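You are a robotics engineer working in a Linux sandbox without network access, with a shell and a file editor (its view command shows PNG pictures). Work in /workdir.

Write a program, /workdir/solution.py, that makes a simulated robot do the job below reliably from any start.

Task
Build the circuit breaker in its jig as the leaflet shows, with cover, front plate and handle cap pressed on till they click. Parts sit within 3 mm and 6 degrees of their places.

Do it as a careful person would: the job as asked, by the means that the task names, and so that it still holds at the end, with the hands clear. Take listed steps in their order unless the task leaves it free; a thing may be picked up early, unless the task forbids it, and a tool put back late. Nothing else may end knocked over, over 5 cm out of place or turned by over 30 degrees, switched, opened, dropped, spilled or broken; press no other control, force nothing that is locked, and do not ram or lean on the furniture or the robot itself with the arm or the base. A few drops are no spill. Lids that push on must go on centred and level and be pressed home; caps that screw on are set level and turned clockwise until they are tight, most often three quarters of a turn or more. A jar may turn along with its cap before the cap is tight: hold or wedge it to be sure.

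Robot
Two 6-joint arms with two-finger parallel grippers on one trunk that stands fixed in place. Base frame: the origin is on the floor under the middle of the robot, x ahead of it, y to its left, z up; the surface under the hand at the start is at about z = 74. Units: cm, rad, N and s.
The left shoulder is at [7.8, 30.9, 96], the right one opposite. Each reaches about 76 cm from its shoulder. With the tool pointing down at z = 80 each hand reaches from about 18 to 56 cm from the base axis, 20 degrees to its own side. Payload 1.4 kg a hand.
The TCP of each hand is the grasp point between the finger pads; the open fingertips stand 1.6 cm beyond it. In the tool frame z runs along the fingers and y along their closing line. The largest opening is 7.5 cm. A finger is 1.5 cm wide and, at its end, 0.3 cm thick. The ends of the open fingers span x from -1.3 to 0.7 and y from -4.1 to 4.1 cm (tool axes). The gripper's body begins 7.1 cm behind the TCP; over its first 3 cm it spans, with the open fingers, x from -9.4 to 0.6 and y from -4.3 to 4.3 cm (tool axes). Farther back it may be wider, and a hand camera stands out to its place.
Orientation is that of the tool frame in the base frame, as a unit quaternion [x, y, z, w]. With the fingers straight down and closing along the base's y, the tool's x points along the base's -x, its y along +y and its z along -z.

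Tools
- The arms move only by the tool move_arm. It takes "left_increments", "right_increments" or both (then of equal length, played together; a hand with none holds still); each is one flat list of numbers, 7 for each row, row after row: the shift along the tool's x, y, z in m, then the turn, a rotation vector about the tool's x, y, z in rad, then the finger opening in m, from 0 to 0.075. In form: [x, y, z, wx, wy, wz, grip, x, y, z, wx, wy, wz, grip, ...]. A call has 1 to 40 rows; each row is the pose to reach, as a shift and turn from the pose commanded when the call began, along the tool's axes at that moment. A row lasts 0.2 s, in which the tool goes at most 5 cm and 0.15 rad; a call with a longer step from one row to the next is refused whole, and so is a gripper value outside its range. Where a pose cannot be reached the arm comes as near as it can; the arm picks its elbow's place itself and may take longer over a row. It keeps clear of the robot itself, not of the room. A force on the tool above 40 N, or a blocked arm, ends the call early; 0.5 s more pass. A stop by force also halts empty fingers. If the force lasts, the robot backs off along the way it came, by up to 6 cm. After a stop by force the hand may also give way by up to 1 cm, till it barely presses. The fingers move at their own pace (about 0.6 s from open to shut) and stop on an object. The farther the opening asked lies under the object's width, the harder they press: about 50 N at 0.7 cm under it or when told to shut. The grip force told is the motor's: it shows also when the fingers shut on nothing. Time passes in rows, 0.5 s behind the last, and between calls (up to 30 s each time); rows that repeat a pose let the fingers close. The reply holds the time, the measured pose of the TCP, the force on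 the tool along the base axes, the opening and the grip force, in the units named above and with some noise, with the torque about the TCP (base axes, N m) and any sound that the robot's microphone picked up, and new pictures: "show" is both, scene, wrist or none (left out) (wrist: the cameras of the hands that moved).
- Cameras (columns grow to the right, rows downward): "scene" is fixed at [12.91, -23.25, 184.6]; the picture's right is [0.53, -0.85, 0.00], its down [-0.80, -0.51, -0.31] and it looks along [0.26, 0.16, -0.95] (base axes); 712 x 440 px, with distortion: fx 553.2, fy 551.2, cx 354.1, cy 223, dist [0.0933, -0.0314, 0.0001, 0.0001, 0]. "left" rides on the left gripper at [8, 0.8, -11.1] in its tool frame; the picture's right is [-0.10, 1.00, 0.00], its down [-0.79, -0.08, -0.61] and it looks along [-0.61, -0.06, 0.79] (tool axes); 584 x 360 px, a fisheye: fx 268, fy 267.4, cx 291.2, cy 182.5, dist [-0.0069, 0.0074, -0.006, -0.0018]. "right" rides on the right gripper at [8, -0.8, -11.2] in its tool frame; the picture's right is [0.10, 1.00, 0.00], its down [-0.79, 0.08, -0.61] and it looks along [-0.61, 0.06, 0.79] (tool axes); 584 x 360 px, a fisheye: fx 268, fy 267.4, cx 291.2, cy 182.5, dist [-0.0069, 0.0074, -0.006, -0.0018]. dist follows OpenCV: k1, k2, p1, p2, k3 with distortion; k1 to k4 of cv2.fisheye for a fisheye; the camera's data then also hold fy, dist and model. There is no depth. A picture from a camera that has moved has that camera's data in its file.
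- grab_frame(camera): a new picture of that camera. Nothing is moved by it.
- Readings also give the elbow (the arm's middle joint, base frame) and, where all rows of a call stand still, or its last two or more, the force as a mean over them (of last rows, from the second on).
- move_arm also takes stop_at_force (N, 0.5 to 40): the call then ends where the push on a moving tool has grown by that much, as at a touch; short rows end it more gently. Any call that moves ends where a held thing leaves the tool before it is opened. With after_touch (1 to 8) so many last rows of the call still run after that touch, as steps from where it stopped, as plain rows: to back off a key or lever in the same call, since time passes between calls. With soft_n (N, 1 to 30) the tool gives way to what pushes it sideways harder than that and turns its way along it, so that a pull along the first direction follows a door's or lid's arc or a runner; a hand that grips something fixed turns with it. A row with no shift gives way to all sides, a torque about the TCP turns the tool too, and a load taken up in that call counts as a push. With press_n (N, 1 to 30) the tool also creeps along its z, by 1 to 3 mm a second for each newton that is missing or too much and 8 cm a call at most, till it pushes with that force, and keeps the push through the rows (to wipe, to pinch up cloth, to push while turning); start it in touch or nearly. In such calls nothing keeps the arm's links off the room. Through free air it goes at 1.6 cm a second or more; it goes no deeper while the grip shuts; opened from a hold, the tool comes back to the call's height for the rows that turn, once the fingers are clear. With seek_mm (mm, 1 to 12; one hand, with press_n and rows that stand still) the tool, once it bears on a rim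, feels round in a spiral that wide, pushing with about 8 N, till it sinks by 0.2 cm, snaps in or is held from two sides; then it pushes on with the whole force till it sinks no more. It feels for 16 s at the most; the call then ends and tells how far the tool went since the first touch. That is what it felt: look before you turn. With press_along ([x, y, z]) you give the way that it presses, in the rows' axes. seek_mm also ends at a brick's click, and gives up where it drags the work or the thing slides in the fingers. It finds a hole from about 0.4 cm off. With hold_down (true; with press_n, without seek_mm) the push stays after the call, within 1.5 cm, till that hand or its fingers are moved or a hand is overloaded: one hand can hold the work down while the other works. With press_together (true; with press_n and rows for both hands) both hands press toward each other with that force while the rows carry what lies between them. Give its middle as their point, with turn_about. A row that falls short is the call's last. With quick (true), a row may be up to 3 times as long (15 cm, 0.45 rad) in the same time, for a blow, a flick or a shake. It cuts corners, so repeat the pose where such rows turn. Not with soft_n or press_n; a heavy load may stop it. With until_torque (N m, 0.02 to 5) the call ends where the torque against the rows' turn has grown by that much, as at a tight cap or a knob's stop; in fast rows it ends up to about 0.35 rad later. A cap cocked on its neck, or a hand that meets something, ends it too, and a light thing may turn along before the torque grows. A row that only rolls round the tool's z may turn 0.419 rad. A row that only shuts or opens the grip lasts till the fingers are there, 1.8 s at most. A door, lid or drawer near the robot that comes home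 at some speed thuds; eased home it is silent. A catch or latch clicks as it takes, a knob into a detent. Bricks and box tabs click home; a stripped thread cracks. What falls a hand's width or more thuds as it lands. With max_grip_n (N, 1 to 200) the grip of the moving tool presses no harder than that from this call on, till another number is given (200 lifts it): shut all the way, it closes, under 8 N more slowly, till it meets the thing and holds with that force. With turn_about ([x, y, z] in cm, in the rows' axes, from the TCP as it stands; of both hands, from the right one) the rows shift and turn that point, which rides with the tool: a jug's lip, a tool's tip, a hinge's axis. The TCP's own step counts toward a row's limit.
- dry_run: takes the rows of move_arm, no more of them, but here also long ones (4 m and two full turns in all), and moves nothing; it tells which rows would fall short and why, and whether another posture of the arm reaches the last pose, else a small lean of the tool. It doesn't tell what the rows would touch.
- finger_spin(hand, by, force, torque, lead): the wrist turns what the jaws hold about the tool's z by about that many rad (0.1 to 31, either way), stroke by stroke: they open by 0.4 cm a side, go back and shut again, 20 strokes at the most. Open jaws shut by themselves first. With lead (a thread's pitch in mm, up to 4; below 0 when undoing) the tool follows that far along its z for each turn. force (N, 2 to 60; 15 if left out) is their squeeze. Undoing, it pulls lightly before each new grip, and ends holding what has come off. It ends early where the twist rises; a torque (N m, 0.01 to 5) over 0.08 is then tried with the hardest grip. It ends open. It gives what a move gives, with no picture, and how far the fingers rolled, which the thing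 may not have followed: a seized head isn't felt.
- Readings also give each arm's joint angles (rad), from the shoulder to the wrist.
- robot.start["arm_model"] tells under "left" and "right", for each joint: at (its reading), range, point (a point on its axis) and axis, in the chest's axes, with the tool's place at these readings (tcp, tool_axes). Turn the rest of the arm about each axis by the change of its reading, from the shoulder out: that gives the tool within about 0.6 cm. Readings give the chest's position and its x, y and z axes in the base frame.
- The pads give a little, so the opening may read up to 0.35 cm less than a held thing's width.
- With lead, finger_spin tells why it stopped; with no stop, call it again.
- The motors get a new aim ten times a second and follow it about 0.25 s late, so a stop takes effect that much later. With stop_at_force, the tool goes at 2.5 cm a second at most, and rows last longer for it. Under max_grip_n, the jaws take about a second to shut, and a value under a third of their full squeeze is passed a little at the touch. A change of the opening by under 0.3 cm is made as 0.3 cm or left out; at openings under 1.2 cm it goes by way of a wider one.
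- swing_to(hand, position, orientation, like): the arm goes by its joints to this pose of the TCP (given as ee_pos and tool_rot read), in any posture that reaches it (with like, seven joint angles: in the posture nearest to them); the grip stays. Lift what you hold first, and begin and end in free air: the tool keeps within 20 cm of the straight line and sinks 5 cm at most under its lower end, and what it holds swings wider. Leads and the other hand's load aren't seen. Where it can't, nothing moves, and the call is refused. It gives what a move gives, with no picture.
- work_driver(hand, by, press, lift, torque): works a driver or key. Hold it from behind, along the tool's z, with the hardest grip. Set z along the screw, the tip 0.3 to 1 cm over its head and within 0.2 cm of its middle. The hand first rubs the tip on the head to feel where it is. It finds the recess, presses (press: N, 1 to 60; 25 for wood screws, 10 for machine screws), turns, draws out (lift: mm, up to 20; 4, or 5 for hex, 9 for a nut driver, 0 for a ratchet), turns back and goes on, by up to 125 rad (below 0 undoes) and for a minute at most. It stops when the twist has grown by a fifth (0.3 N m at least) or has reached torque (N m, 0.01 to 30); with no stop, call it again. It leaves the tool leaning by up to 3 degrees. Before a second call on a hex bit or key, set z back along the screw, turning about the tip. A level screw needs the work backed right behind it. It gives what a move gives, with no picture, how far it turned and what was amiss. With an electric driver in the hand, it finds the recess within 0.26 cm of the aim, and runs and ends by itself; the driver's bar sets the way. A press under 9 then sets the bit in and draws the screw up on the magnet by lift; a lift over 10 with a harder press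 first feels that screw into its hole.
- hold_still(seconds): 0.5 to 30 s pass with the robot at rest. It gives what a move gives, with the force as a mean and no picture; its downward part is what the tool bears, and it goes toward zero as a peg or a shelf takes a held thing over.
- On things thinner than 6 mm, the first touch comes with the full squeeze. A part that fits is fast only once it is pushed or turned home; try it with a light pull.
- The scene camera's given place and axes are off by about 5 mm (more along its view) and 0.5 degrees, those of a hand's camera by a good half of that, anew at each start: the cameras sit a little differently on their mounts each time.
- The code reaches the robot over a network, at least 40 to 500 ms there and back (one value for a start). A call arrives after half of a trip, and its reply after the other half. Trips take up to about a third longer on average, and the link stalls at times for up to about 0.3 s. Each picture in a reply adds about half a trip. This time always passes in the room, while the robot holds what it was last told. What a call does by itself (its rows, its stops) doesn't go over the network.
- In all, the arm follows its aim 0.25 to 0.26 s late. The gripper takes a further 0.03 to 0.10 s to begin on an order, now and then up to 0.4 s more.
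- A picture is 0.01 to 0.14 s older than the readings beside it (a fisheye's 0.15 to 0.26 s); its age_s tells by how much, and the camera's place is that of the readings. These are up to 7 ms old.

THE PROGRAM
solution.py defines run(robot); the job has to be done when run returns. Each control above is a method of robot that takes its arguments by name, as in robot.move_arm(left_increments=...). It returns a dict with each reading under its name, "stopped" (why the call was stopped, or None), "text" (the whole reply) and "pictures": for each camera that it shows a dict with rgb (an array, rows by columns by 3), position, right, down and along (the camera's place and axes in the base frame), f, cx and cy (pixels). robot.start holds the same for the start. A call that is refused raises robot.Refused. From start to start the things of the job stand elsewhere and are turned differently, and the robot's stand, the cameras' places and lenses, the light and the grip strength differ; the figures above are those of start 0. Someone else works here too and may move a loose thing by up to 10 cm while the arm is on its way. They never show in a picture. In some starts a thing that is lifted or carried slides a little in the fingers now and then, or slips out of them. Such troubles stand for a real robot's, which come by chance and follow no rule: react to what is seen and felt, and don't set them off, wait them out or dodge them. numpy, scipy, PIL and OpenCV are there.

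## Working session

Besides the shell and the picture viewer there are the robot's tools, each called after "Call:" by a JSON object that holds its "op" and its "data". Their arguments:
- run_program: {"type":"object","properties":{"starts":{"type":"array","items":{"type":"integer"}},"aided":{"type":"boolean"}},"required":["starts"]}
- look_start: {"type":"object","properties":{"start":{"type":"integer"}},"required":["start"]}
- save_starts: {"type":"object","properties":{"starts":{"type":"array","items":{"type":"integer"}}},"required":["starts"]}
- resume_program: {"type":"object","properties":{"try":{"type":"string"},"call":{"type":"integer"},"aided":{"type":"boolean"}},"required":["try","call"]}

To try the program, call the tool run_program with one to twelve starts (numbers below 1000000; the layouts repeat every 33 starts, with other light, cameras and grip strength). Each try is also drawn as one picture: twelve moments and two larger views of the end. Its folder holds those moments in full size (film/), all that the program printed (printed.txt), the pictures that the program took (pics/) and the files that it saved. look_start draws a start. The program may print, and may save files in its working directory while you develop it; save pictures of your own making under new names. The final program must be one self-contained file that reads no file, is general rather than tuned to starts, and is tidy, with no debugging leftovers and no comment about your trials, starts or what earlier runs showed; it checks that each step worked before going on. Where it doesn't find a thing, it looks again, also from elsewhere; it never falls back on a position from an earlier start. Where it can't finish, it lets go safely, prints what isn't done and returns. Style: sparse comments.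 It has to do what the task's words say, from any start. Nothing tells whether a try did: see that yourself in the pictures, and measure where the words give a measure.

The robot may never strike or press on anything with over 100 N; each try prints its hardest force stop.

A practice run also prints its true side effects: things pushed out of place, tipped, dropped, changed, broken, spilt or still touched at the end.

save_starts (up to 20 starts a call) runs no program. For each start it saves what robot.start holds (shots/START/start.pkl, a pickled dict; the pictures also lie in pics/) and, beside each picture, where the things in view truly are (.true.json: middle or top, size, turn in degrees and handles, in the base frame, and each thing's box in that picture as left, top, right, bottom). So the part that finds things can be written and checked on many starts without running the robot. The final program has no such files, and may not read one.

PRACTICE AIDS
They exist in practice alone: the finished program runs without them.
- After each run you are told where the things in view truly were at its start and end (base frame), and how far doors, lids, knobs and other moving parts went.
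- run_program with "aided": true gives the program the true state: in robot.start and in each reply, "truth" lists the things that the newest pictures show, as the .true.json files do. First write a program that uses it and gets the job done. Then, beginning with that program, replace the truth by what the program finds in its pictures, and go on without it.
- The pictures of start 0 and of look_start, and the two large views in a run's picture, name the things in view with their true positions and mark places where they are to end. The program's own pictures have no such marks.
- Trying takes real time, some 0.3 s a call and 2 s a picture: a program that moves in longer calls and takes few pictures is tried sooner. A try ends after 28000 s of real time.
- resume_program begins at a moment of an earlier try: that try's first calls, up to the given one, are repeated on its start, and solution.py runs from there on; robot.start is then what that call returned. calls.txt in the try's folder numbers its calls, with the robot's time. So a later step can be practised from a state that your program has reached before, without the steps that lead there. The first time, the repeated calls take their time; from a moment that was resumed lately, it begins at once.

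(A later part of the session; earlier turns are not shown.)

View /workdir/v/a.png

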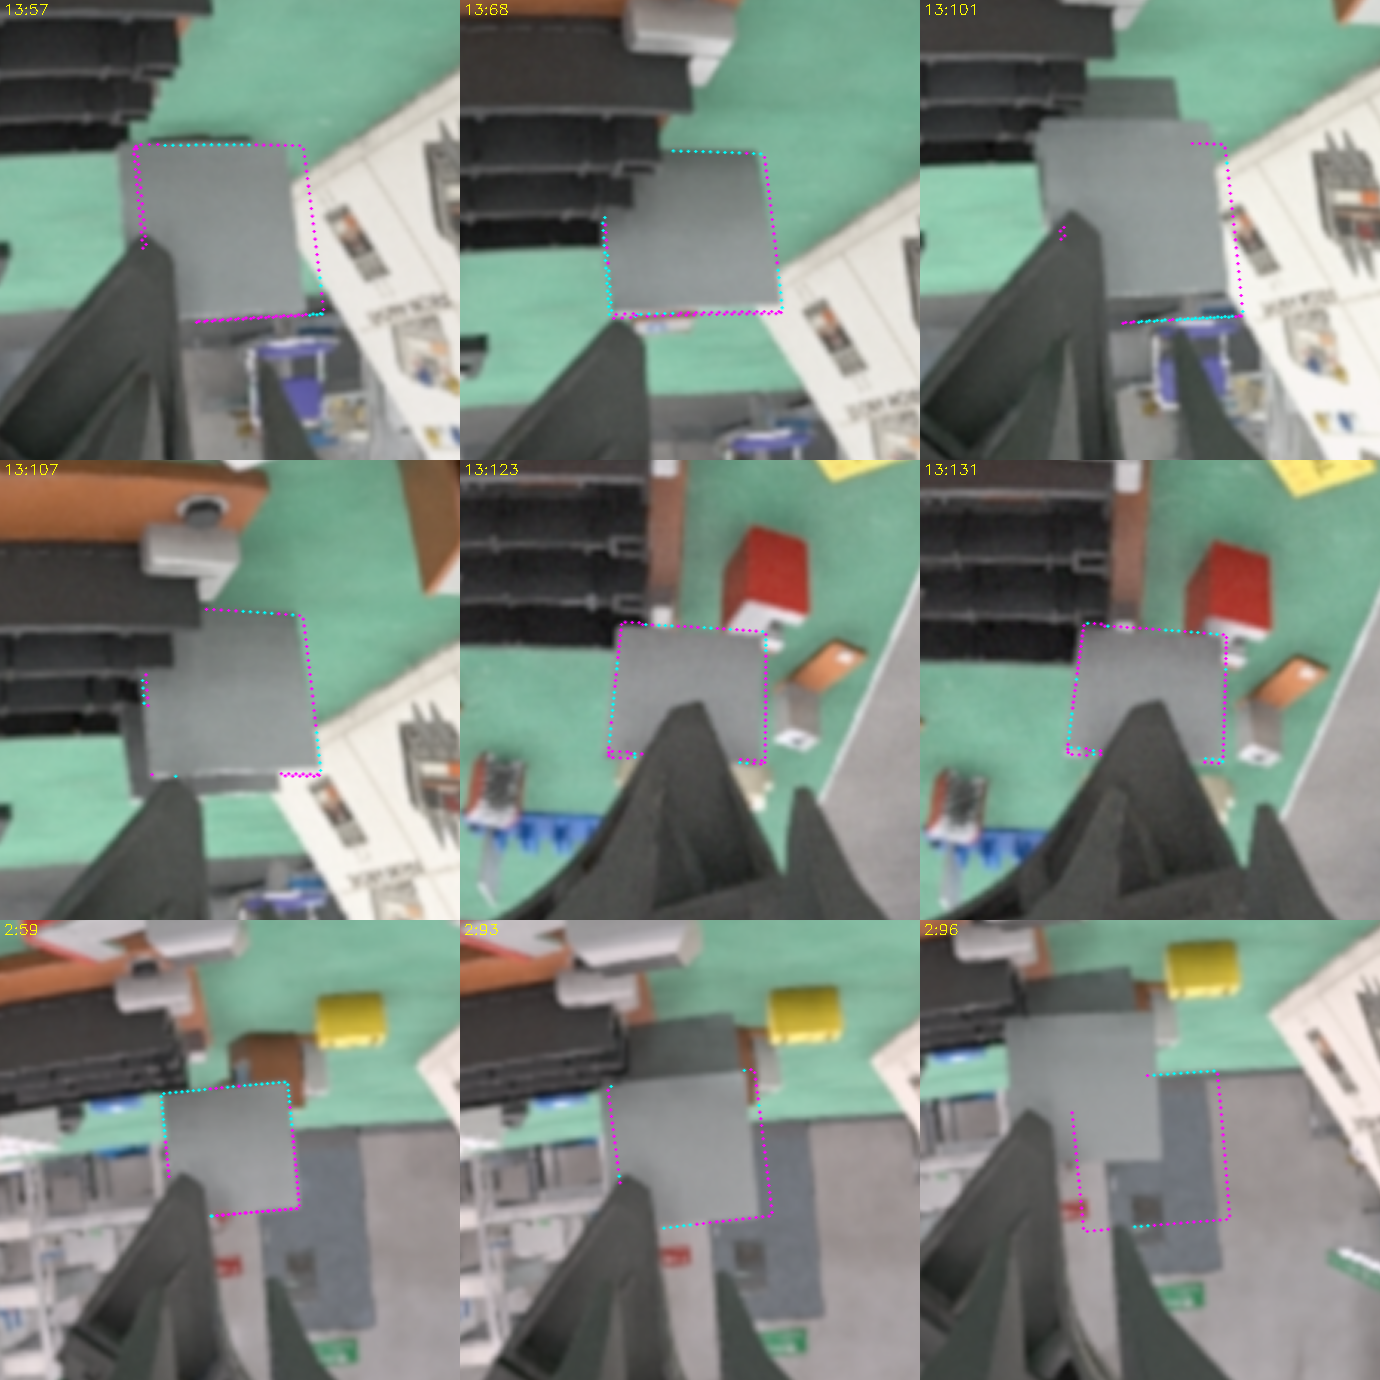

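```bash
cd /workdir && sed -n '/^9[0-9] /,$p' runs/018_start2/say.txt | tail -8 | cut -c1-250; for s in 5 9; do echo == $s; cut -c1-170 runs/018_start$s/say.txt | grep -v "jig 0\|still there" | head -120; done
```

```text
129 MARK phase barrier 6
129 phase barrier [10.03  1.7   1.31] phas [48. 24.] Ly45/45>[38.  7.]=8.2 then phas [38.  7.] Ry40/40=0.0
132    rehearsed [0.76 0.18 0.22]
133    rehearsed [0.49 0.2  0.21]
134    jig 0.71 1148 [-0.02 -0.32 -0.25] [-0.21  0.28 -0.16]
136    jig 0.63 365 [-0.1  -0.29 -0.08] [ 0.09  0.07 -0.04]
136    side 0.35 0.55 49 [1.45 0.   0.69] [-0.    3.17  0.  ]
136 TROUBLE the phase barrier sits badly in the fingers
== 5
34 MARK phase barrier 0
34 phase barrier [10.03 -1.7   1.31] phas [36. 13.] Ry20/20=1.1
37    rehearsed [0.02 0.05 0.1 ]
38    sight 0.59+0.64 [-0.05 -0.43  0.11] 1.0
39    at [-0.02 -0.03 -0.06] [ 0.32 -0.19  0.21] [0.  0.  0.3]
40    grip 0.18 of 0.28
41    held 0.54 [ 0.08 -0.02 -0.09] [-0.04  0.04  0.04] bias 0.09
43    rehearsed [-0.    0.02 -0.05]
46    side 0.53 0.53 75 [ 0.17  0.   -0.58] [ 0.   -0.08 -0.  ]
47    peck [-0.06 -0.05  1.38] [0.14 0.12 0.07] 1.41 [-0.5  0.6  0.6] False
48    peck [-0.03 -0.04 -0.1 ] [0.14 0.15 0.07] -0.90 [0.2 1.  6.8] False
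48    aim [-0. -0.] through 0.99 drop 0.00
48    end [-0.06 -0.15 -0.33]
52    sits 0.75 [-0.09  0.18  0.02] [-2.56  2.33  1.47] by size -0.06
55    sits 0.62 [0.14 0.01 0.  ] [-0.34  0.73  0.92] by size 0.19
55 MARK phase barrier 0
55 phase barrier [10.03  1.7   1.31] phas [39. 13.] Ry20/20=1.5
57    rehearsed [-0.06 -0.04 -0.16]
58    sight 0.61+0.63 [ 0.03 -0.38  0.22] 0.9
59    at [-0.11 -0.07 -0.31] [ 0.18 -0.37 -0.05] [0.6 0.8 1.3]
60    at [-0.   -0.03 -0.01] [-0.02 -0.04 -0.26] [-0.1 -0.3  0.1]
61    grip 0.18 of 0.28
62    held 0.57 [ 0.07 -0.01 -0.08] [ 0.01  0.03 -0.04] bias 0.12
64    rehearsed [ 0.04 -0.02 -0.05]
67    side 0.72 0.72 48 [-0.    0.   -0.23] [0.   1.53 0.  ]
68    peck [-0.12 -0.04  1.44] [-0.05  0.35  0.08] 1.41 [-0.6  0.9  1.4] False
69    peck [-0.1  -0.03 -0.11] [-0.06  0.38  0.08] -0.90 [-1.3 -0.1  6.3] False
69    aim [-0. -0.] through 0.98 drop 0.00
69    end [-0.11 -0.14 -0.31]
74    sits 0.60 [-0.05  0.04 -0.  ] [-1.87  2.07  1.62] by size 0.16
74 MARK phase barrier 0
74 phase barrier [-10.03   1.7    1.31] phas [44. 13.] Ly20/20=2.9
77    rehearsed [-0.07 -0.11  0.05]
78    sight 0.70+0.70 [ 0.1  -0.17  0.21] 0.6
79    at [0.03 0.02 0.02] [ 0.01  0.2  -0.11] [ 0.6 -0.1  0.6]
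80    grip 0.35 of 0.28
81    held 0.53 [ 0.04  0.01 -0.01] [0.   0.   0.01] bias -0.00
84    rehearsed [-0.08 -0.    0.03]
87    side 0.46 0.46 48 [-0.    0.    0.16] [ 0.    0.24 -0.  ]
88    peck [ 0.18 -0.08  3.38] [0.33 0.16 0.31] 1.41 [-0.1  0.4  0.6] False
88    aim [-0. -0.] through 0.00 drop 0.00
90    side 0.44 0.44 48 [0. 0. 0.] [ 0.  0. -0.]
91    peck [ 0.24 -0.18  2.89] [-0.01  0.    0.26] 1.41 [0.  0.7 0.5] False
91    aim [-0.04 -0.  ] through 0.00 drop 0.00
92    peck [ 0.25 -0.33  2.56] [-0.37 -0.1   0.21] 1.41 [-0.8  5.3  0. ] False
92    aim [-0.08  0.04] through 0.00 drop 0.00
93    peck [ 0.15 -0.37  2.55] [-0.7   0.15  0.28] 1.41 [-1.2  4.9  0. ] False
93    aim [-0.04  0.04] through 0.00 drop 0.00
95    side 0.42 0.42 47 [0. 0. 0.] [ 0. -0.  0.]
96    peck [ 0.14 -0.45  2.56] [-1.19  0.06  0.35] 1.41 [-1.   4.6 -0.6] False
96    aim [-0.04 -0.  ] through 0.00 drop 0.00
97    peck [ 0.21 -0.49  2.53] [-1.55  0.06  0.31] 1.41 [-1.4  5.1 -0.6] False
97    aim [-0.04 -0.  ] through 0.00 drop 0.00
98    peck [ 0.14 -0.48  2.53] [-1.67  0.18  0.22] 1.41 [-0.7  5.   0.5] False
98    aim [-0.04 -0.  ] through 0.00 drop 0.00
101    side 0.35 0.35 48 [ 0. -0.  0.] [-0. -0. -0.]
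102    peck [ 0.04 -0.71  0.91] [-1.52 -0.54  0.44] 1.41 [0.3 1.4 1.2] False
103    peck [-0.19 -0.81  0.7 ] [-1.91  1.21  0.74] -0.90 [-0.8  1.7  6.6] False
103    aim [-0.04 -0.  ] through 0.00 drop 0.00
104    peck [ 0.02 -0.68  0.86] [-1.86 -0.54  0.51] 1.41 [-0.6  1.   1.7] False
105    peck [-0.15 -0.79  0.7 ] [-2.27  0.97  0.7 ] -0.90 [-2.   2.4  7.1] False
105    aim [-0.04 -0.  ] through 0.00 drop 0.00
106    peck [ 0.02 -0.68  1.03] [-2.3  -0.53  0.72] 1.41 [0.1 0.6 1.2] False
107    peck [-0.17 -0.79  0.69] [-2.74  1.58  0.68] -0.90 [-2.4  2.3  6.3] False
107    aim [-0.04 -0.  ] through 0.00 drop 0.00
109    side 0.49 0.50 42 [ 0.42 -0.    0.12] [-0.   -7.39 -0.  ]
109 TROUBLE the phase barrier sits badly in the fingers
109 MARK phase barrier 1
109 phase barrier [-10.03   1.7    1.31] phas [44. 13.] Ly20/20=2.9
112    rehearsed [-0.13 -0.32 -0.45]
115    side 0.31 0.31 51 [-0. -0.  0.] [-0.  0. -0.]
115 TROUBLE the phase barrier sits badly in the fingers
115 MARK phase barrier 2
115 phase barrier [-10.03   1.7    1.31] phas [44. 13.] Ly20/20=2.9
118    rehearsed [-0.02 -0.22 -0.03]
121    side 0.38 0.41 52 [-0. -0.  0.] [-0.  0. -0.]
121 TROUBLE the phase barrier sits badly in the fingers
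121 MARK phase barrier 3
121 phase barrier [-10.03   1.7    1.31] phas [44. 13.] Ly20/20=2.9
124    rehearsed [ 0.01  0.02 -0.09]
127    side 0.50 0.50 47 [-0.2   0.    0.04] [ 0.    4.35 -0.  ]
127 TROUBLE the phase barrier sits badly in the fingers
127 MARK phase barrier 4
127 phase barrier [-10.03   1.7    1.31] phas [44. 13.] Ly20/20=2.9
130    rehearsed [-0.01  0.05 -0.07]
133    side 0.48 0.48 48 [-0.02 -0.   -0.02] [-0.    0.74 -0.  ]
134    peck [-0.15 -0.51  3.13] [-0.66  0.4   0.35] 1.41 [-0.3  3.6 -0.5] False
134    aim [-0. -0.] through 0.00 drop 0.00
136    side 0.48 0.48 47 [ 0.14 -0.   -0.  ] [-0.  -0.2 -0. ]
137    peck [ 0.06 -0.44  3.14] [-0.5   0.1   0.22] 1.41 [-1.5  4.  -0.8] False
137    aim [-0.04  0.04] through 0.00 drop 0.00
138    peck [ 0.05 -0.51  2.78] [-1.15 -0.11  0.49] 1.41 [-0.8  2.2 -0.3] False
138    aim [-0.12  0.08] through 0.00 drop 0.00
139    peck [ 0.07 -0.52  2.63] [-1.29 -0.11  0.41] 1.41 [-0.8  3.2  0.6] False
139    aim [-0.12  0.08] through 0.00 drop 0.00
143 TROUBLE the right hand does not get where it should
143 MARK phase barrier 5
146 TROUBLE the left hand does not get where it should
146 MARK phase barrier 6
153    looked again; missing []
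153 phase barrier [-10.03   1.7    1.31] phas [44. 13.] Ly20/20=2.9
155    rehearsed [-0.19 -0.03 -0.42]
158    side 0.39 0.40 48 [-0. -0. -0.] [-0. -0. -0.]
159    peck [ 0.22 -0.22  2.9 ] [-0.02 -0.78 -0.  ] 1.41 [-2.1  7.7 -0.1] False
159    aim [-0. -0.] through 0.00 drop 0.00
161    side 0.39 0.39 47 [-0. -0.  0.] [-0.  0. -0.]
162    peck [ 0.29 -0.31  2.79] [-0.22 -0.89 -0.  ] 1.41 [-1.7  4.1  0.4] False
162    aim [-0.04  0.04] through 0.00 drop 0.00
163    peck [ 0.38 -0.42  2.63] [-0.83 -0.88 -0.1 ] 1.41 [-1.6  4.7 -0.4] False
163    aim [-0.08  0.04] through 0.00 drop 0.00
164    peck [ 0.23 -0.38  2.63] [-0.8  -0.87  0.02] 1.41 [-1.1  3.7  0.2] False
164    aim [-0.04  0.04] through 0.00 drop 0.00
168 TROUBLE the right hand does not get where it should
171    rehearsed [ 0.05 -0.08 -0.12]
172    still 0.78 of 0.78
173    down [0.12 0.12 0.31] [-1.8  0.   5.2]
== 9
36    rehearsed [ 0.21 -0.07  0.07]
37    sight 0.42+0.86 [0.12 0.11 0.13] -0.5
38    at [-0.06 -0.02  0.04] [-0.01  0.01 -0.12] [-0.4  0.1  0.4]
39    HEARD None stopped in row 1 (left hand): the force on the tool passed its limit at 40 N (the readings are from after the stop); the commanded pose is now the measur
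39    grip 0.18 of 0.28
40    held 0.56 [-0.01 -0.02 -0.05] [ 0.03  0.01 -0.04] bias 0.10
42 DROPPED at [52.5  18.75 74.  ]
48    looked again; missing []
48 [('phase barrier', array([52.06, 23.79, 76.75]), np.float64(90.0))]
48 MARK phase barrier 0
48 phase barrier [10.03 -1.7   1.31] phas [47. 29.] Ly45/45=4.6
50    rehearsed [-0.02 -0.1   0.02]
51    sight 0.50+0.59 [ 0.01 -0.64  0.32] -1.0
52    at [0.06 0.04 0.03] [-0.21  0.5  -0.06] [ 0.6 -0.2  0.8]
53    grip 0.41 of 0.28
54    held 0.50 [-0.16 -0.03  0.13] [ 0.03 -0.01 -0.01] bias 0.09
56    rehearsed [-0.08 -0.05  0.05]
59    side 0.79 0.79 58 [-0.5   0.   -0.06] [ 0.    0.84 -0.  ]
60    peck [-0.05 -0.04  1.91] [-0.17 -0.24  0.06] 1.41 [-0.9 -0.5  3.5] False
60    aim [-0. -0.] through 0.00 drop 0.00
62    side 0.79 0.77 58 [0.11 0.   0.08] [ 0.   -1.36  0.  ]
63    peck [0.16 0.01 2.01] [-0.2  -0.34  0.15] 1.41 [0.6 0.4 2.8] False
63    aim [ 0.08 -0.  ] through 0.00 drop 0.00
64    peck [ 0.14 -0.05  2.01] [-0.24 -0.24  0.25] 1.41 [1.  0.1 2.7] False
64    aim [ 0.08 -0.  ] through 0.00 drop 0.00
65    peck [0.12 0.02 2.03] [-0.24 -0.59  0.26] 1.41 [ 0.2 -1.1  4.6] False
65    aim [ 0.44 -0.  ] through 0.00 drop 0.00
67    side 0.82 0.82 58 [ 0.    0.   -0.05] [ 0.    0.77 -0.  ]
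68    peck [-0.07 -0.05  1.9 ] [-0.12  0.05  0.14] 1.41 [-0.3  0.6  1.1] False
69    peck [-0.06 -0.07  0.02] [-0.24 -0.31  0.09] -0.90 [-0.6 -0.5  4.8] False
69    aim [0.08 0.04] through 0.89 drop 0.00
70    peck [ 0.02 -0.02  1.96] [-0.09 -0.3   0.04] 1.41 [0.4 0.2 3.7] False
70    aim [-0.   -0.04] through 0.00 drop 0.00
71    peck [-0.16  0.05  1.48] [-0.08  0.31 -0.22] 1.41 [0.1 1.  0.8] False
72    peck [-0.   -0.05 -0.02] [-0.14  0.06 -0.11] -0.90 [-1.   0.3  4.5] False
72    aim [ 0.04 -0.  ] through 0.99 drop 0.00
72    end [ 0.02 -0.25 -0.17]
76    sits 0.64 [ 0.17 -0.16  0.01] [ 1.76 -0.73 -1.51] by size -0.09
76 MARK phase barrier 0
76 phase barrier [10.03  1.7   1.31] phas [50. 29.] Ly40/40=3.5
79    rehearsed [-0.05 -0.   -0.07]
80    sight 0.52+0.64 [-0.12 -0.62  0.37] -0.9
81    at [-0.03 -0.01 -0.06] [-0.04  0.13  0.09] [0.  0.4 0.5]
82    grip 0.30 of 0.28
83    held 0.69 [-0.02  0.   -0.05] [0.04 0.   0.09] bias 0.16
85    rehearsed [-0.08  0.11 -0.03]
88    side 0.91 0.94 35 [-0.77 -0.   -0.02] [-0.    3.89 -0.  ]
89    peck [-0.01 -0.01  1.33] [ 0.05  0.23 -0.09] 1.41 [-0.4  0.2  0.5] False
90    peck [ 0.07 -0.05 -0.19] [ 0.13 -0.39 -0.04] -0.90 [0.3 0.2 4.2] False
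90    aim [-0. -0.] through 0.97 drop 0.00
90    end [-0.   -0.15 -0.28]
94    sits 0.85 [-0.06 -0.36  0.02] [-0.58  2.37 -1.14] by size -0.14
97    sits 0.57 [ 0.09 -0.19 -0.01] [-1.57  1.71  0.34] by size 0.17
97 MARK phase barrier 0
97 phase barrier [-10.03   1.7    1.31] phas [44. 29.] Ly0/0=0.6
99    rehearsed [ 0.04 -0.03 -0.09]
100    sight 0.56+0.62 [-0.26 -0.06  0.05] -0.3
101    at [ 0.01  0.03 -0.08] [-0.16 -0.16 -0.02] [ 1.7 -0.2  1. ]
102    grip 0.30 of 0.28
103    held 0.35 [-0.01 -0.   -0.  ] [-0.01 -0.   -0.  ] bias 0.10
105    rehearsed [-0.02 -0.02 -0.1 ]
108    side 0.57 0.57 56 [ 0.   -0.    0.12] [-0.    2.03  0.  ]
109    peck [0.   0.03 1.52] [-0.1  -0.    0.08] 1.41 [-1.   1.2  0.5] False
110    peck [-0.03  0.08  0.18] [-0.09  0.11  0.08] -0.90 [ 1.9 -1.9  7.3] False
110    aim [-0. -0.] through 0.98 drop 0.00
110    end [0.11 0.11 0.03]
114    sits 0.63 [-0.02 -0.21  0.02] [-2.07  1.33  1.1 ] by size 0.23
114 MARK phase barrier 0
114 phase barrier [-10.03  -1.7    1.31] phas [36. -3.] Ry0/0=0.6
117    rehearsed [-0.22 -0.08 -0.12]
118    sight 0.24+0.59 [-0.38 -0.29  0.24] -1.8
118 TROUBLE the phase barrier is not where it was
118 MARK phase barrier 1
124    looked again; missing []
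124 phase barrier [-10.03  -1.7    1.31] phas [36. -3.] Ry10/10=0.7
126    rehearsed [ 0.02 -0.09 -0.03]
127    sight 0.21+0.64 [-0.15 -0.24  0.06] -1.7
127 TROUBLE the phase barrier is not where it was
127 MARK phase barrier 2
133    looked again; missing []
133 phase barrier [-10.03  -1.7    1.31] phas [36. -3.] Ry10/10=0.8
135    rehearsed [-0.1  -0.07 -0.07]
136    sight 0.33+0.67 [-0.43 -0.36  0.22] -1.5
137    at [ 0.04 -0.01 -0.04] [ 0.03  0.01 -0.48] [-0.5  0.2  1.2]
138    grip 0.30 of 0.28
139    held 0.52 [ 0.02 -0.03  0.03] [ 0.   -0.01 -0.06] bias -0.08
141    rehearsed [ 0.01  0.04 -0.08]
144    side 0.45 0.43 54 [-0. -0.  0.] [-0.  0.  0.]
145    peck [-0.01 -0.1   1.79] [-0.17  0.13  0.16] 1.41 [-0.5  0.1  1. ] False
146    peck [ 0.01 -0.37  1.62] [-1.17 -0.24 -0.15] -0.90 [ 3.5  0.3 13.2] False
146    aim [-0. -0.] through 0.00 drop 0.00
148    side 0.43 0.46 48 [-0.71  0.    0.74] [ 0.    3.85 -0.  ]
149    peck [-0.15 -0.2   2.41] [-0.69  0.23  0.2 ] 1.41 [ 0.3 -0.2  6. ] False
149    aim [-0. -0.] through 0.00 drop 0.00
150    peck [-0.03 -0.04  2.28] [-0.21  0.35  0.02] 1.41 [1.5 0.8 4. ] False
150    aim [-0. -0.] through 0.00 drop 0.00
151    peck [-0.03 -0.1   2.27] [-0.45  0.23  0.11] 1.41 [-1.7 -0.2  3.7] False
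151    aim [0.04 0.04] through 0.00 drop 0.00
153    side 0.45 0.44 47 [-0.33 -0.    0.17] [-0.    1.26 -0.  ]
154    peck [0.03 0.03 2.75] [-0.48  0.08  0.28] 1.41 [0.8 1.  6.3] False
154    aim [-0. -0.] through 0.00 drop 0.00
155    peck [ 0.08 -0.01  2.7 ] [-0.55 -0.15 -0.08] 1.41 [1.2 0.7 5.1] False
155    aim [ 0.08 -0.  ] through 0.00 drop 0.00
156    peck [ 0.04 -0.09  2.67] [-0.55 -0.26 -0.08] 1.41 [1.6 0.3 6.1] False
156    aim [0.08 0.08] through 0.00 drop 0.00
158    side 0.37 0.37 47 [ 0. -0.  0.] [ 0.  0. -0.]
159    peck [-0.07  0.01  2.65] [-0.59 -0.08 -0.23] 1.41 [-0.4 -0.2  6.9] False
159    aim [0.12 0.16] through 0.00 drop 0.00
160    peck [ 0.12 -0.06  2.65] [-0.6  -0.2  -0.11] 1.41 [1.9 0.8 5.4] False
160    aim [0.08 0.08] through 0.00 drop 0.00
161    peck [ 0.03 -0.09  2.66] [-0.63  0.03  0.12] 1.41 [2.2 0.9 5.3] False
161    aim [-0.   -0.04] through 0.00 drop 0.00
163    side 0.43 0.45 48 [ 0.1  -0.    0.16] [ 0.    0.59 -0.  ]
164    peck [ 0.02 -0.03  2.73] [-0.5  -0.3  -0.06] 1.41 [1.2 0.6 5.3] False
164    aim [-0. -0.] through 0.00 drop 0.00
165    peck [-0.21 -0.21  2.48] [-0.69  0.03 -0.43] 1.41 [2.7 1.7 6.3] False
165    aim [0.08 0.04] through 0.00 drop 0.00
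166    peck [ 0.02 -0.03  2.72] [-0.37 -0.18 -0.16] 1.41 [ 1.3 -0.2  6.4] False
166    aim [0.08 0.04] through 0.00 drop 0.00
168    side 0.42 0.41 48 [ 0. -0.  0.] [ 0. -0. -0.]
```

```bash
cd /workdir && ls && wc -l src/*.py
```

```text
an1.py
ba.py
build.sh
cal37.pkl
crops.py
dev.py
devlog.py
ed.py
fake.py
fit2.py
fit3.py
fit4.py
fit5.py
fit6.py
fit7.py
fit_finger.pkl
fitfinger.py
fitpart.py
fk2.py
fkfit.py
fuse1.py
fuse2.py
geo.py
jigm.py
old
only.py
partm.py
pics
py
redo.py
runs
shots
sight.pkl
slam0.py
solution.py
src
src_016
src_017
start0
stats1.py
stock
t1.py
t10.py
t11.py
t12.py
t13.py
t14.py
t15.py
t16.py
t17.py
t18.py
t19.py
t2.py
t20.py
t21.py
t22.py
t23.py
t24.py
t3.py
t4.py
t5.py
t6.py
t7.py
t8.py
t9.py
tones.py
v
x1.py
x2.py
x3.py
x4.py
x5.py
xlib.py
   103 src/a_base.py
   124 src/b_shape.py
   146 src/c_parts.py
   189 src/d_view.py
    80 src/e_chain.py
   165 src/f_arm.py
    74 src/g_relief.py
   160 src/h_world.py
   250 src/i_find.py
   307 src/j_plan.py
   256 src/k_close.py
   324 src/l_work.py
  2178 total
```

```bash
cd /workdir && cat src/k_close.py
```

```text
# ---------------------------------------------------------------- close looks

def line_of_sight(view, fit):
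    sight = apply(fit.place, fit.focus) - view.place[:3, 3]
    return sight / norm(sight)


def levelled(view, fit, like):
    """How far to move a fit along its line of sight to the height of `like`: a part's size tells its distance poorly."""
    sight = line_of_sight(view, fit)
    return sight * (apply(like, fit.focus) - apply(fit.place, fit.focus))[2] / sight[2]


def sight(world, view, thing, place, reach):
    """The thing near that place, as a close picture shows it: (score, place)."""
    shape, hidden = thing.kind.shape, world.scene(view, [thing])
    middle = pose(apply(place, shape.centre))
    poses = [middle @ turn(EZ, a) @ inv(middle) @ place for a in (0, -10, 10, -20, 20)]
    likeness, guess = search(view, shape, poses, reach, hidden)[0]
    fit = Fit(view, [(shape, place)] + hidden, 0, (2, 2, 0.25, 0.004, 0.004, 0.3), (6, 4, 3, 2, 2, 2), guess=guess)
    say('   sight %.2f+%.2f' % (likeness, fit.score), (fit.place - place)[:3, 3], '%.1f' % heading(fit.place @ inv(place)))
    return likeness + fit.score, shifted(fit.place, levelled(view, fit, place))


def confirm(world, view, thing):
    """Corrects the place of a part from a close picture."""
    score, place = sight(world, view, thing, thing.place, 0.8 if thing.host else 1.5)
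    if score < 1.0:
        raise Trouble('the %s is not where it was' % thing.kind.name, thing.middle)
    world.move(thing, place)


def intruder(world, view, point, radius, own=None):
    """Whether something that is not known stands near a point."""
    spots = [spot for spot in blobs(world, [view], 3.5) if norm((spot - point)[:2]) < radius]
    return any(not own or cv2.pointPolygonTest(footprint(own), tuple(spot[:2]), True) < -1 for spot in spots)


def lettering(view, kind, place):
    """How well the top of a part matches its label, read upright."""
    text, width = kind.label
    ink = cv2.putText(np.zeros((120, 300), np.uint8), text, (20, 90), cv2.FONT_HERSHEY_SIMPLEX, 3, 255, 13)
    x, y, w, h = cv2.boundingRect(ink)
    ink = cv2.resize(ink[y:y + h, x:x + w], (int(width / 0.04), 15), interpolation=cv2.INTER_AREA)
    ink = cv2.GaussianBlur(np.pad(ink, 3).astype(np.float32), (0, 0), 1.2)
    x, y = np.meshgrid(np.arange(0.6, -0.61, -0.04), np.arange(1, -1.01, -0.04), indexing='ij')
    top = np.stack([x, y, 0 * x + kind.shape.hi[2]], -1)
    seen = view.sample(view.pixels(apply(place, top)).reshape(*x.shape, 2))[..., 0]
    return np.abs(cv2.matchTemplate(seen, ink, cv2.TM_CCOEFF_NORMED)).max()


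def white_line(world, view, thing, place):
    """Above 0 if the picture shows the line on the top of the cap so placed, below 0 if it shows none."""
    x, y = np.meshgrid(np.linspace(-0.5, 0.5, 21), np.linspace(-0.6, 0.6, 7), indexing='ij')
    points, eye = apply(place, np.c_[x.ravel(), y.ravel(), np.full(x.size, CAP.shape.hi[2])]), view.place[:3, 3]
    far = np.linalg.norm(points - eye, axis=1)
    rays = (points - eye) / far[:, None]
    if rays.mean(0) @ place[:3, 2] > -0.25 or (cast(world.scene(view, [thing]), eye, rays)[0] < far).mean() > 0.1:
        return 0
    red, green, _ = view.sample(view.pixels(points).reshape(*x.shape, 2)).mean(1).T
    pale = green / (red + 1)
    ridge = pale - np.maximum(np.minimum.accumulate(pale), np.minimum.accumulate(pale[::-1])[::-1])
    return np.clip((ridge.max() - 0.08) * 20, -1.5, 2.5)


def examine(world, thing):
    """Settles which way round a part stands that looks much the same when turned."""
    kind, evidence = thing.kind, np.zeros(len(thing.kind.twins))
    for arm, bearing in itertools.product(world.nearest_arms(thing.middle), (0, 90, -90, 45, -45, 130, -130)):
        views = world.look(arm, thing.middle, 16, 0, 25 if kind is CAP else 10, bearing)
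        for view in clearest(world, views, thing.middle, kind.shape.radius, [thing]):
            if kind is TOGGLE:
                scores = np.array([sight(world, view, thing, way, 1.5)[0] for way in thing.place @ kind.twins])
                if scores.max() < 0.65:
                    raise Trouble('the %s is not where it was' % kind.name, thing.middle)
                evidence += 8 * scores
                continue
            confirm(world, view, thing)
            evidence += [10 * lettering(view, kind, way) if kind.label else white_line(world, view, thing, way)
                         for way in thing.place @ kind.twins]
        say('   examine', kind.name, evidence)
        if np.diff(np.sort(evidence))[-1] > 1:
            break
    world.move(thing, thing.place @ kind.twins[evidence.argmax()])
    thing.sure = True


def look_again(world, spot):
    """Forgets the loose parts round a spot that are no longer there, and finds them anew."""
    spot, views = np.r_[spot[:2], TABLE], []
    for arm, (far, lean, bearing) in itertools.product(world.nearest_arms(spot), ((30, 0, 0), (26, 10, 60), (26, 10, -60))):
        if len(views) < 3:
            views += world.look(arm, spot, far, 0, lean, bearing)
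    for thing in world.loose():
        seeing = clearest(world, views, thing.middle, thing.kind.shape.radius, [thing])[:3]
        if seeing and norm(thing.middle - spot) < 18:
            score, fits = judge(world, thing, seeing, 1.0)
            say('   still there?', thing.kind.name, thing.middle, '%.2f' % score)
            if score < 1.0 or norm(thing.middle[:2] - spot[:2]) < 1:
                world.things.remove(thing)
    for fallen in (False, True):
        detect(world, views, fallen)
    say('   looked again; missing', [k.name for k in missing(world)])


def look_everywhere(world):
    """Looks over the whole table for what is missing, from other places each time."""
    views = [view for arm in world.arms for spot in SURVEY[arm.side]
             for view in world.look(arm, np.r_[spot + DICE.uniform(-5, 5, 2), TABLE], 28, DICE.uniform(-40, 40))]
    for fallen in (False, True):
        detect(world, views, fallen)
    say('   looked everywhere; missing', [k.name for k in missing(world)])


def texture(view):
    detail = np.log(view.rgb + 15)
    detail -= cv2.GaussianBlur(detail, (0, 0), 2.5)
    return detail / np.sqrt(cv2.GaussianBlur((detail ** 2).sum(2), (0, 0), 4) + 0.002)[..., None]


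class Held(Thing):
    """A part in the fingers; its place is given in the tool's frame. vague: how much less sure that is than after a plain grip."""

    def __init__(self, world, arm, thing, guess):
        super().__init__(thing.kind, guess)
        self.width, self.bias, self.vague, view = arm.opening, np.zeros(3), 1, arm.picture()
        fit = self.fit(world, view, (0.4, 0.05, 0.3, 0.003, 0.006, 0.006), view.tool)
        self.bias = 0.6 * levelled(view, fit, thing.place) @ view.tool[:3, :3]
        change = untwist(inv(guess) @ shifted(inv(view.tool) @ fit.place, self.bias))
        self.local = guess @ twist(change * np.clip(fit.score / 0.3 - 1, 0, 1))
        self.remember(view, fit)
        off = untwist(self.local @ inv(guess))
        say('   held %.2f' % fit.score, off[:3], np.degrees(off[3:]), 'bias %.2f' % self.bias[2])

    def shown(self, view):
        return self.kind.shape, view.tool @ shifted(self.local, -self.bias)

    def fit(self, world, view, spread, frame, guess=None):
        return Fit(view, [self.shown(view)] + world.scene(view, [self]), 0, spread, (8, 6, 4, 3, 2, 2), frame, guess)

    def remember(self, view, fit):
        window = np.stack(np.meshgrid(np.arange(120, 460), np.arange(60, 330)), -1)
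        which = cast([self.shown(view), (hand(round(view.opening, 1)), view.tool)], view.place[:3, 3], view.rays(window))[3]
        part, fingers = (cv2.dilate(np.float32(which == k).reshape(window.shape[:2]), np.ones((n, n))) for k, n in ((0, 3), (1, 5)))
        self.mask = part * (1 - fingers)
        self.look = texture(view)[60:330, 120:460] * self.mask[..., None]
        self.score, self.sight = fit.score, line_of_sight(view, fit) @ view.tool[:3, :3]

    def still(self, view):
        """Whether the part shows on the very pixels that it did."""
        now = texture(view)[35:355, 114:466]
        scale = (self.look ** 2).sum() * cv2.matchTemplate((now ** 2).sum(2), self.mask, cv2.TM_CCORR)
        match = cv2.matchTemplate(now, self.look, cv2.TM_CCORR) / np.sqrt(np.maximum(scale, 1e-6))
        say('   still %.2f of %.2f' % (match[24:27, 5:8].max(), match.max()))
        return match[24:27, 5:8].max() >= max(match.max(), 0.35)

    def slid(self, world, view):
        """Whether the part has slid in the fingers; if so, its place follows."""
        if self.still(view):
            return False
        shape, across = self.kind.shape, np.cross(view.tool[:3, 1], EZ)
        upright = pose(view.tool[:3, 3], np.c_[across / norm(across), view.tool[:3, 1], np.cross(across / norm(across), view.tool[:3, 1])])
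        fit = self.fit(world, view, (0.1, 0.03, 0.4, 0.003, 0.02, 0.006), upright)
        if fit.score < 0.75 * self.score:
            poses = [view.tool @ turn(EY, a) @ self.local for a in (0, -10, 10, -20, 20, -35, 35)]
            others = [self.fit(world, view, (1, 0.03, 1, 0.003, 0.5, 0.006), upright, guess)
                      for _, guess in search(view, shape, poses, 1.5, world.scene(view, [self]))[:3]]
            fit = max([fit] + [other for other in others if other.score > fit.score + 0.15], key=lambda f: f.score)
        seen = shifted(inv(view.tool) @ fit.place, self.bias)
        moved = np.sqrt((np.cross(apply(seen, shape.marks) - apply(self.local, shape.marks), self.sight) ** 2).sum(1).mean())
        off = untwist(seen @ inv(self.local))
        say('   hand %.2f' % fit.score, off[:3], np.degrees(off[3:]), 'moved %.2f' % moved)
        if fit.score < 0.4 or moved < 0.1:
            return False
        self.local, self.vague = seen, 1.6
        self.remember(view, fit)
        return True


def side_view(world, arm, goal):
    """The other hand's picture of a barrier's place; the hand that is over it sees a barrier only edge-on."""
    other, point = world.other(arm), apply(world.jig.place @ goal, EZ * 4)
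    (x, y, _), way = point - other.chain.base, -EY * np.sign(other.chain.base[1])
    across = 90 * way[1] - np.degrees(np.arctan2(y, x))
    for far, share in itertools.product((26, 31, 36), (0.7, 0.4, 1)):
        tool = world.viewpoint(other, point, far, 0, 35, across * share)
        if tool is not None and extent(tool[None], other.grip, way) + extent(arm.tool[None], arm.grip, -way) < -1:
            if norm((other.tool - tool)[:3, 3]) > 3:
                world.drive(other, tool)
            view = other.picture()
            view.beside = [(hand(round(arm.opening, 1)), arm.tool)]
            return view
    raise Trouble('the place of the barrier cannot be seen from the side')


def measure_barrier(world, arm, goal, seat):
    """Corrects the place of a barrier in the fingers by how it stands over its seat. Gives whether that was much."""
    view, shape, middle = side_view(world, arm, goal), BARRIER.shape, pose(BARRIER.shape.centre)
    place, hidden = find_seat(world, view, BARRIER, goal) @ inv(seat) @ arm.tool @ arm.held.place, world.scene(view)
    poses = [place @ middle @ turn(EY, a) @ inv(middle) for a in (0, -8, 8, -16, 16)]
    fits = [Fit(view, [(shape, place)] + hidden, 0, (1, 0.04, 1, 0.005, 0.3, 0.005), (6, 4, 3, 2, 2, 2), place @ middle, guess)
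            for guess in (place, search(view, shape, poses, 1.5, hidden)[0][1])]
    fit = max(fits, key=lambda f: f.score)
    change = untwist(inv(place) @ fit.place) * (1, 0, 1, 0, 1, 0) * (fit.score > 0.45)
    say('   side %.2f %.2f %d' % (fits[0].score, fits[1].score, fit.seen), change[:3], np.degrees(change[3:]))
    arm.held.local = arm.held.local @ twist(change)
    return norm(change) > 0.15


def find_seat(world, view, kind, goal):
    """Where the picture puts a place in the jig."""
    jig, reaches = world.jig, (6, 4, 3, 2, 2, 2)
    shapes, frame = [(JIG.shape, jig.place)] + world.scene(view, [jig]), pose((jig.place @ goal)[:3, 3])
    fit = Fit(view, shapes, 0, (0.3, 0.3, 0.2, 0.004, 0.004, 0.008), reaches, frame)
    for step in (0.5, 1, 1.5):
        if fit.score < 0.66 - step / 8:
            fit = max([fit] + [Fit(view, shapes, 0, (0.6, 0.6, 0.3, 0.006, 0.006, 0.012), reaches, frame, shifted(jig.place, step * d))
                               for d in (EX, -EX, EY, -EY)], key=lambda f: f.score)
    if fit.score > 0.65:
        world.sightings.append(Sighting(view, jig, fit))
    place = fit.place if fit.score > 0.4 else jig.place
    off = untwist(inv(goal) @ inv(jig.place) @ fit.place @ goal)
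    say('   jig %.2f %d' % (fit.score, fit.seen), off[:3], np.degrees(off[3:]))
    for host in world.all(kind.host):
        shapes = [(host.kind.shape, place @ host.local)] + world.scene(view, [host])
        fit = Fit(view, shapes, 0, (0.06, 0.06, 0.002, 0.0002, 0.0002, 0.01), reaches[2:])
        off = untwist(inv(place @ host.kind.seats[0]) @ fit.place)
        say('   host %.2f %d' % (fit.score, fit.seen), off[:3], np.degrees(off[3:]))
        place = (fit.place if fit.score > 0.4 else place @ host.local) @ inv(host.kind.seats[0])
    return place @ goal


def shows_seated(world, view, thing):
    seat, shape = find_seat(world, view, thing.kind, thing.local), thing.kind.shape
    fit = Fit(view, [(shape, seat)] + world.scene(view, [thing]), 0, (0.3, 0.3, 0.3, 0.05, 0.05, 0.05), (8, 6, 4, 3, 2, 2))
    place = shifted(fit.place, levelled(view, fit, seat))
    off = untwist(inv(seat) @ place)
    say('   sits %.2f' % fit.score, off[:3], np.degrees(off[3:]), 'by size %.2f' % (fit.place - place)[2, 3])
    good = fit.score > 0.45 and norm(apply(place, fit.focus) - apply(seat, fit.focus)) < 0.3 and norm(off[3:]) < 0.09
    if good:
        thing.local = thing.local @ twist(np.clip(off, -0.12, 0.12) * (1, 1, 0, 0, 0, 1))
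    return good


def sits(world, arm, thing):
    """Whether a part that was let go sits in its place, as seen from over it or else from farther off; if not, the hand comes back."""
    back, first = arm.tool, side_view(world, arm, thing.local) if thing.kind is BARRIER else arm.picture()
    if shows_seated(world, first, thing) or any(
            shows_seated(world, view, thing) for bearing in (0, 70, -70) for view in world.look(arm, thing.middle, 20, 0, 20, bearing)
            if clearest(world, [view], thing.middle + EZ * thing.kind.shape.centre[2], 1, [thing])):
        return True
    world.travel(arm, shifted(back, EZ * 2))
    arm.slide(back)
    return False
```

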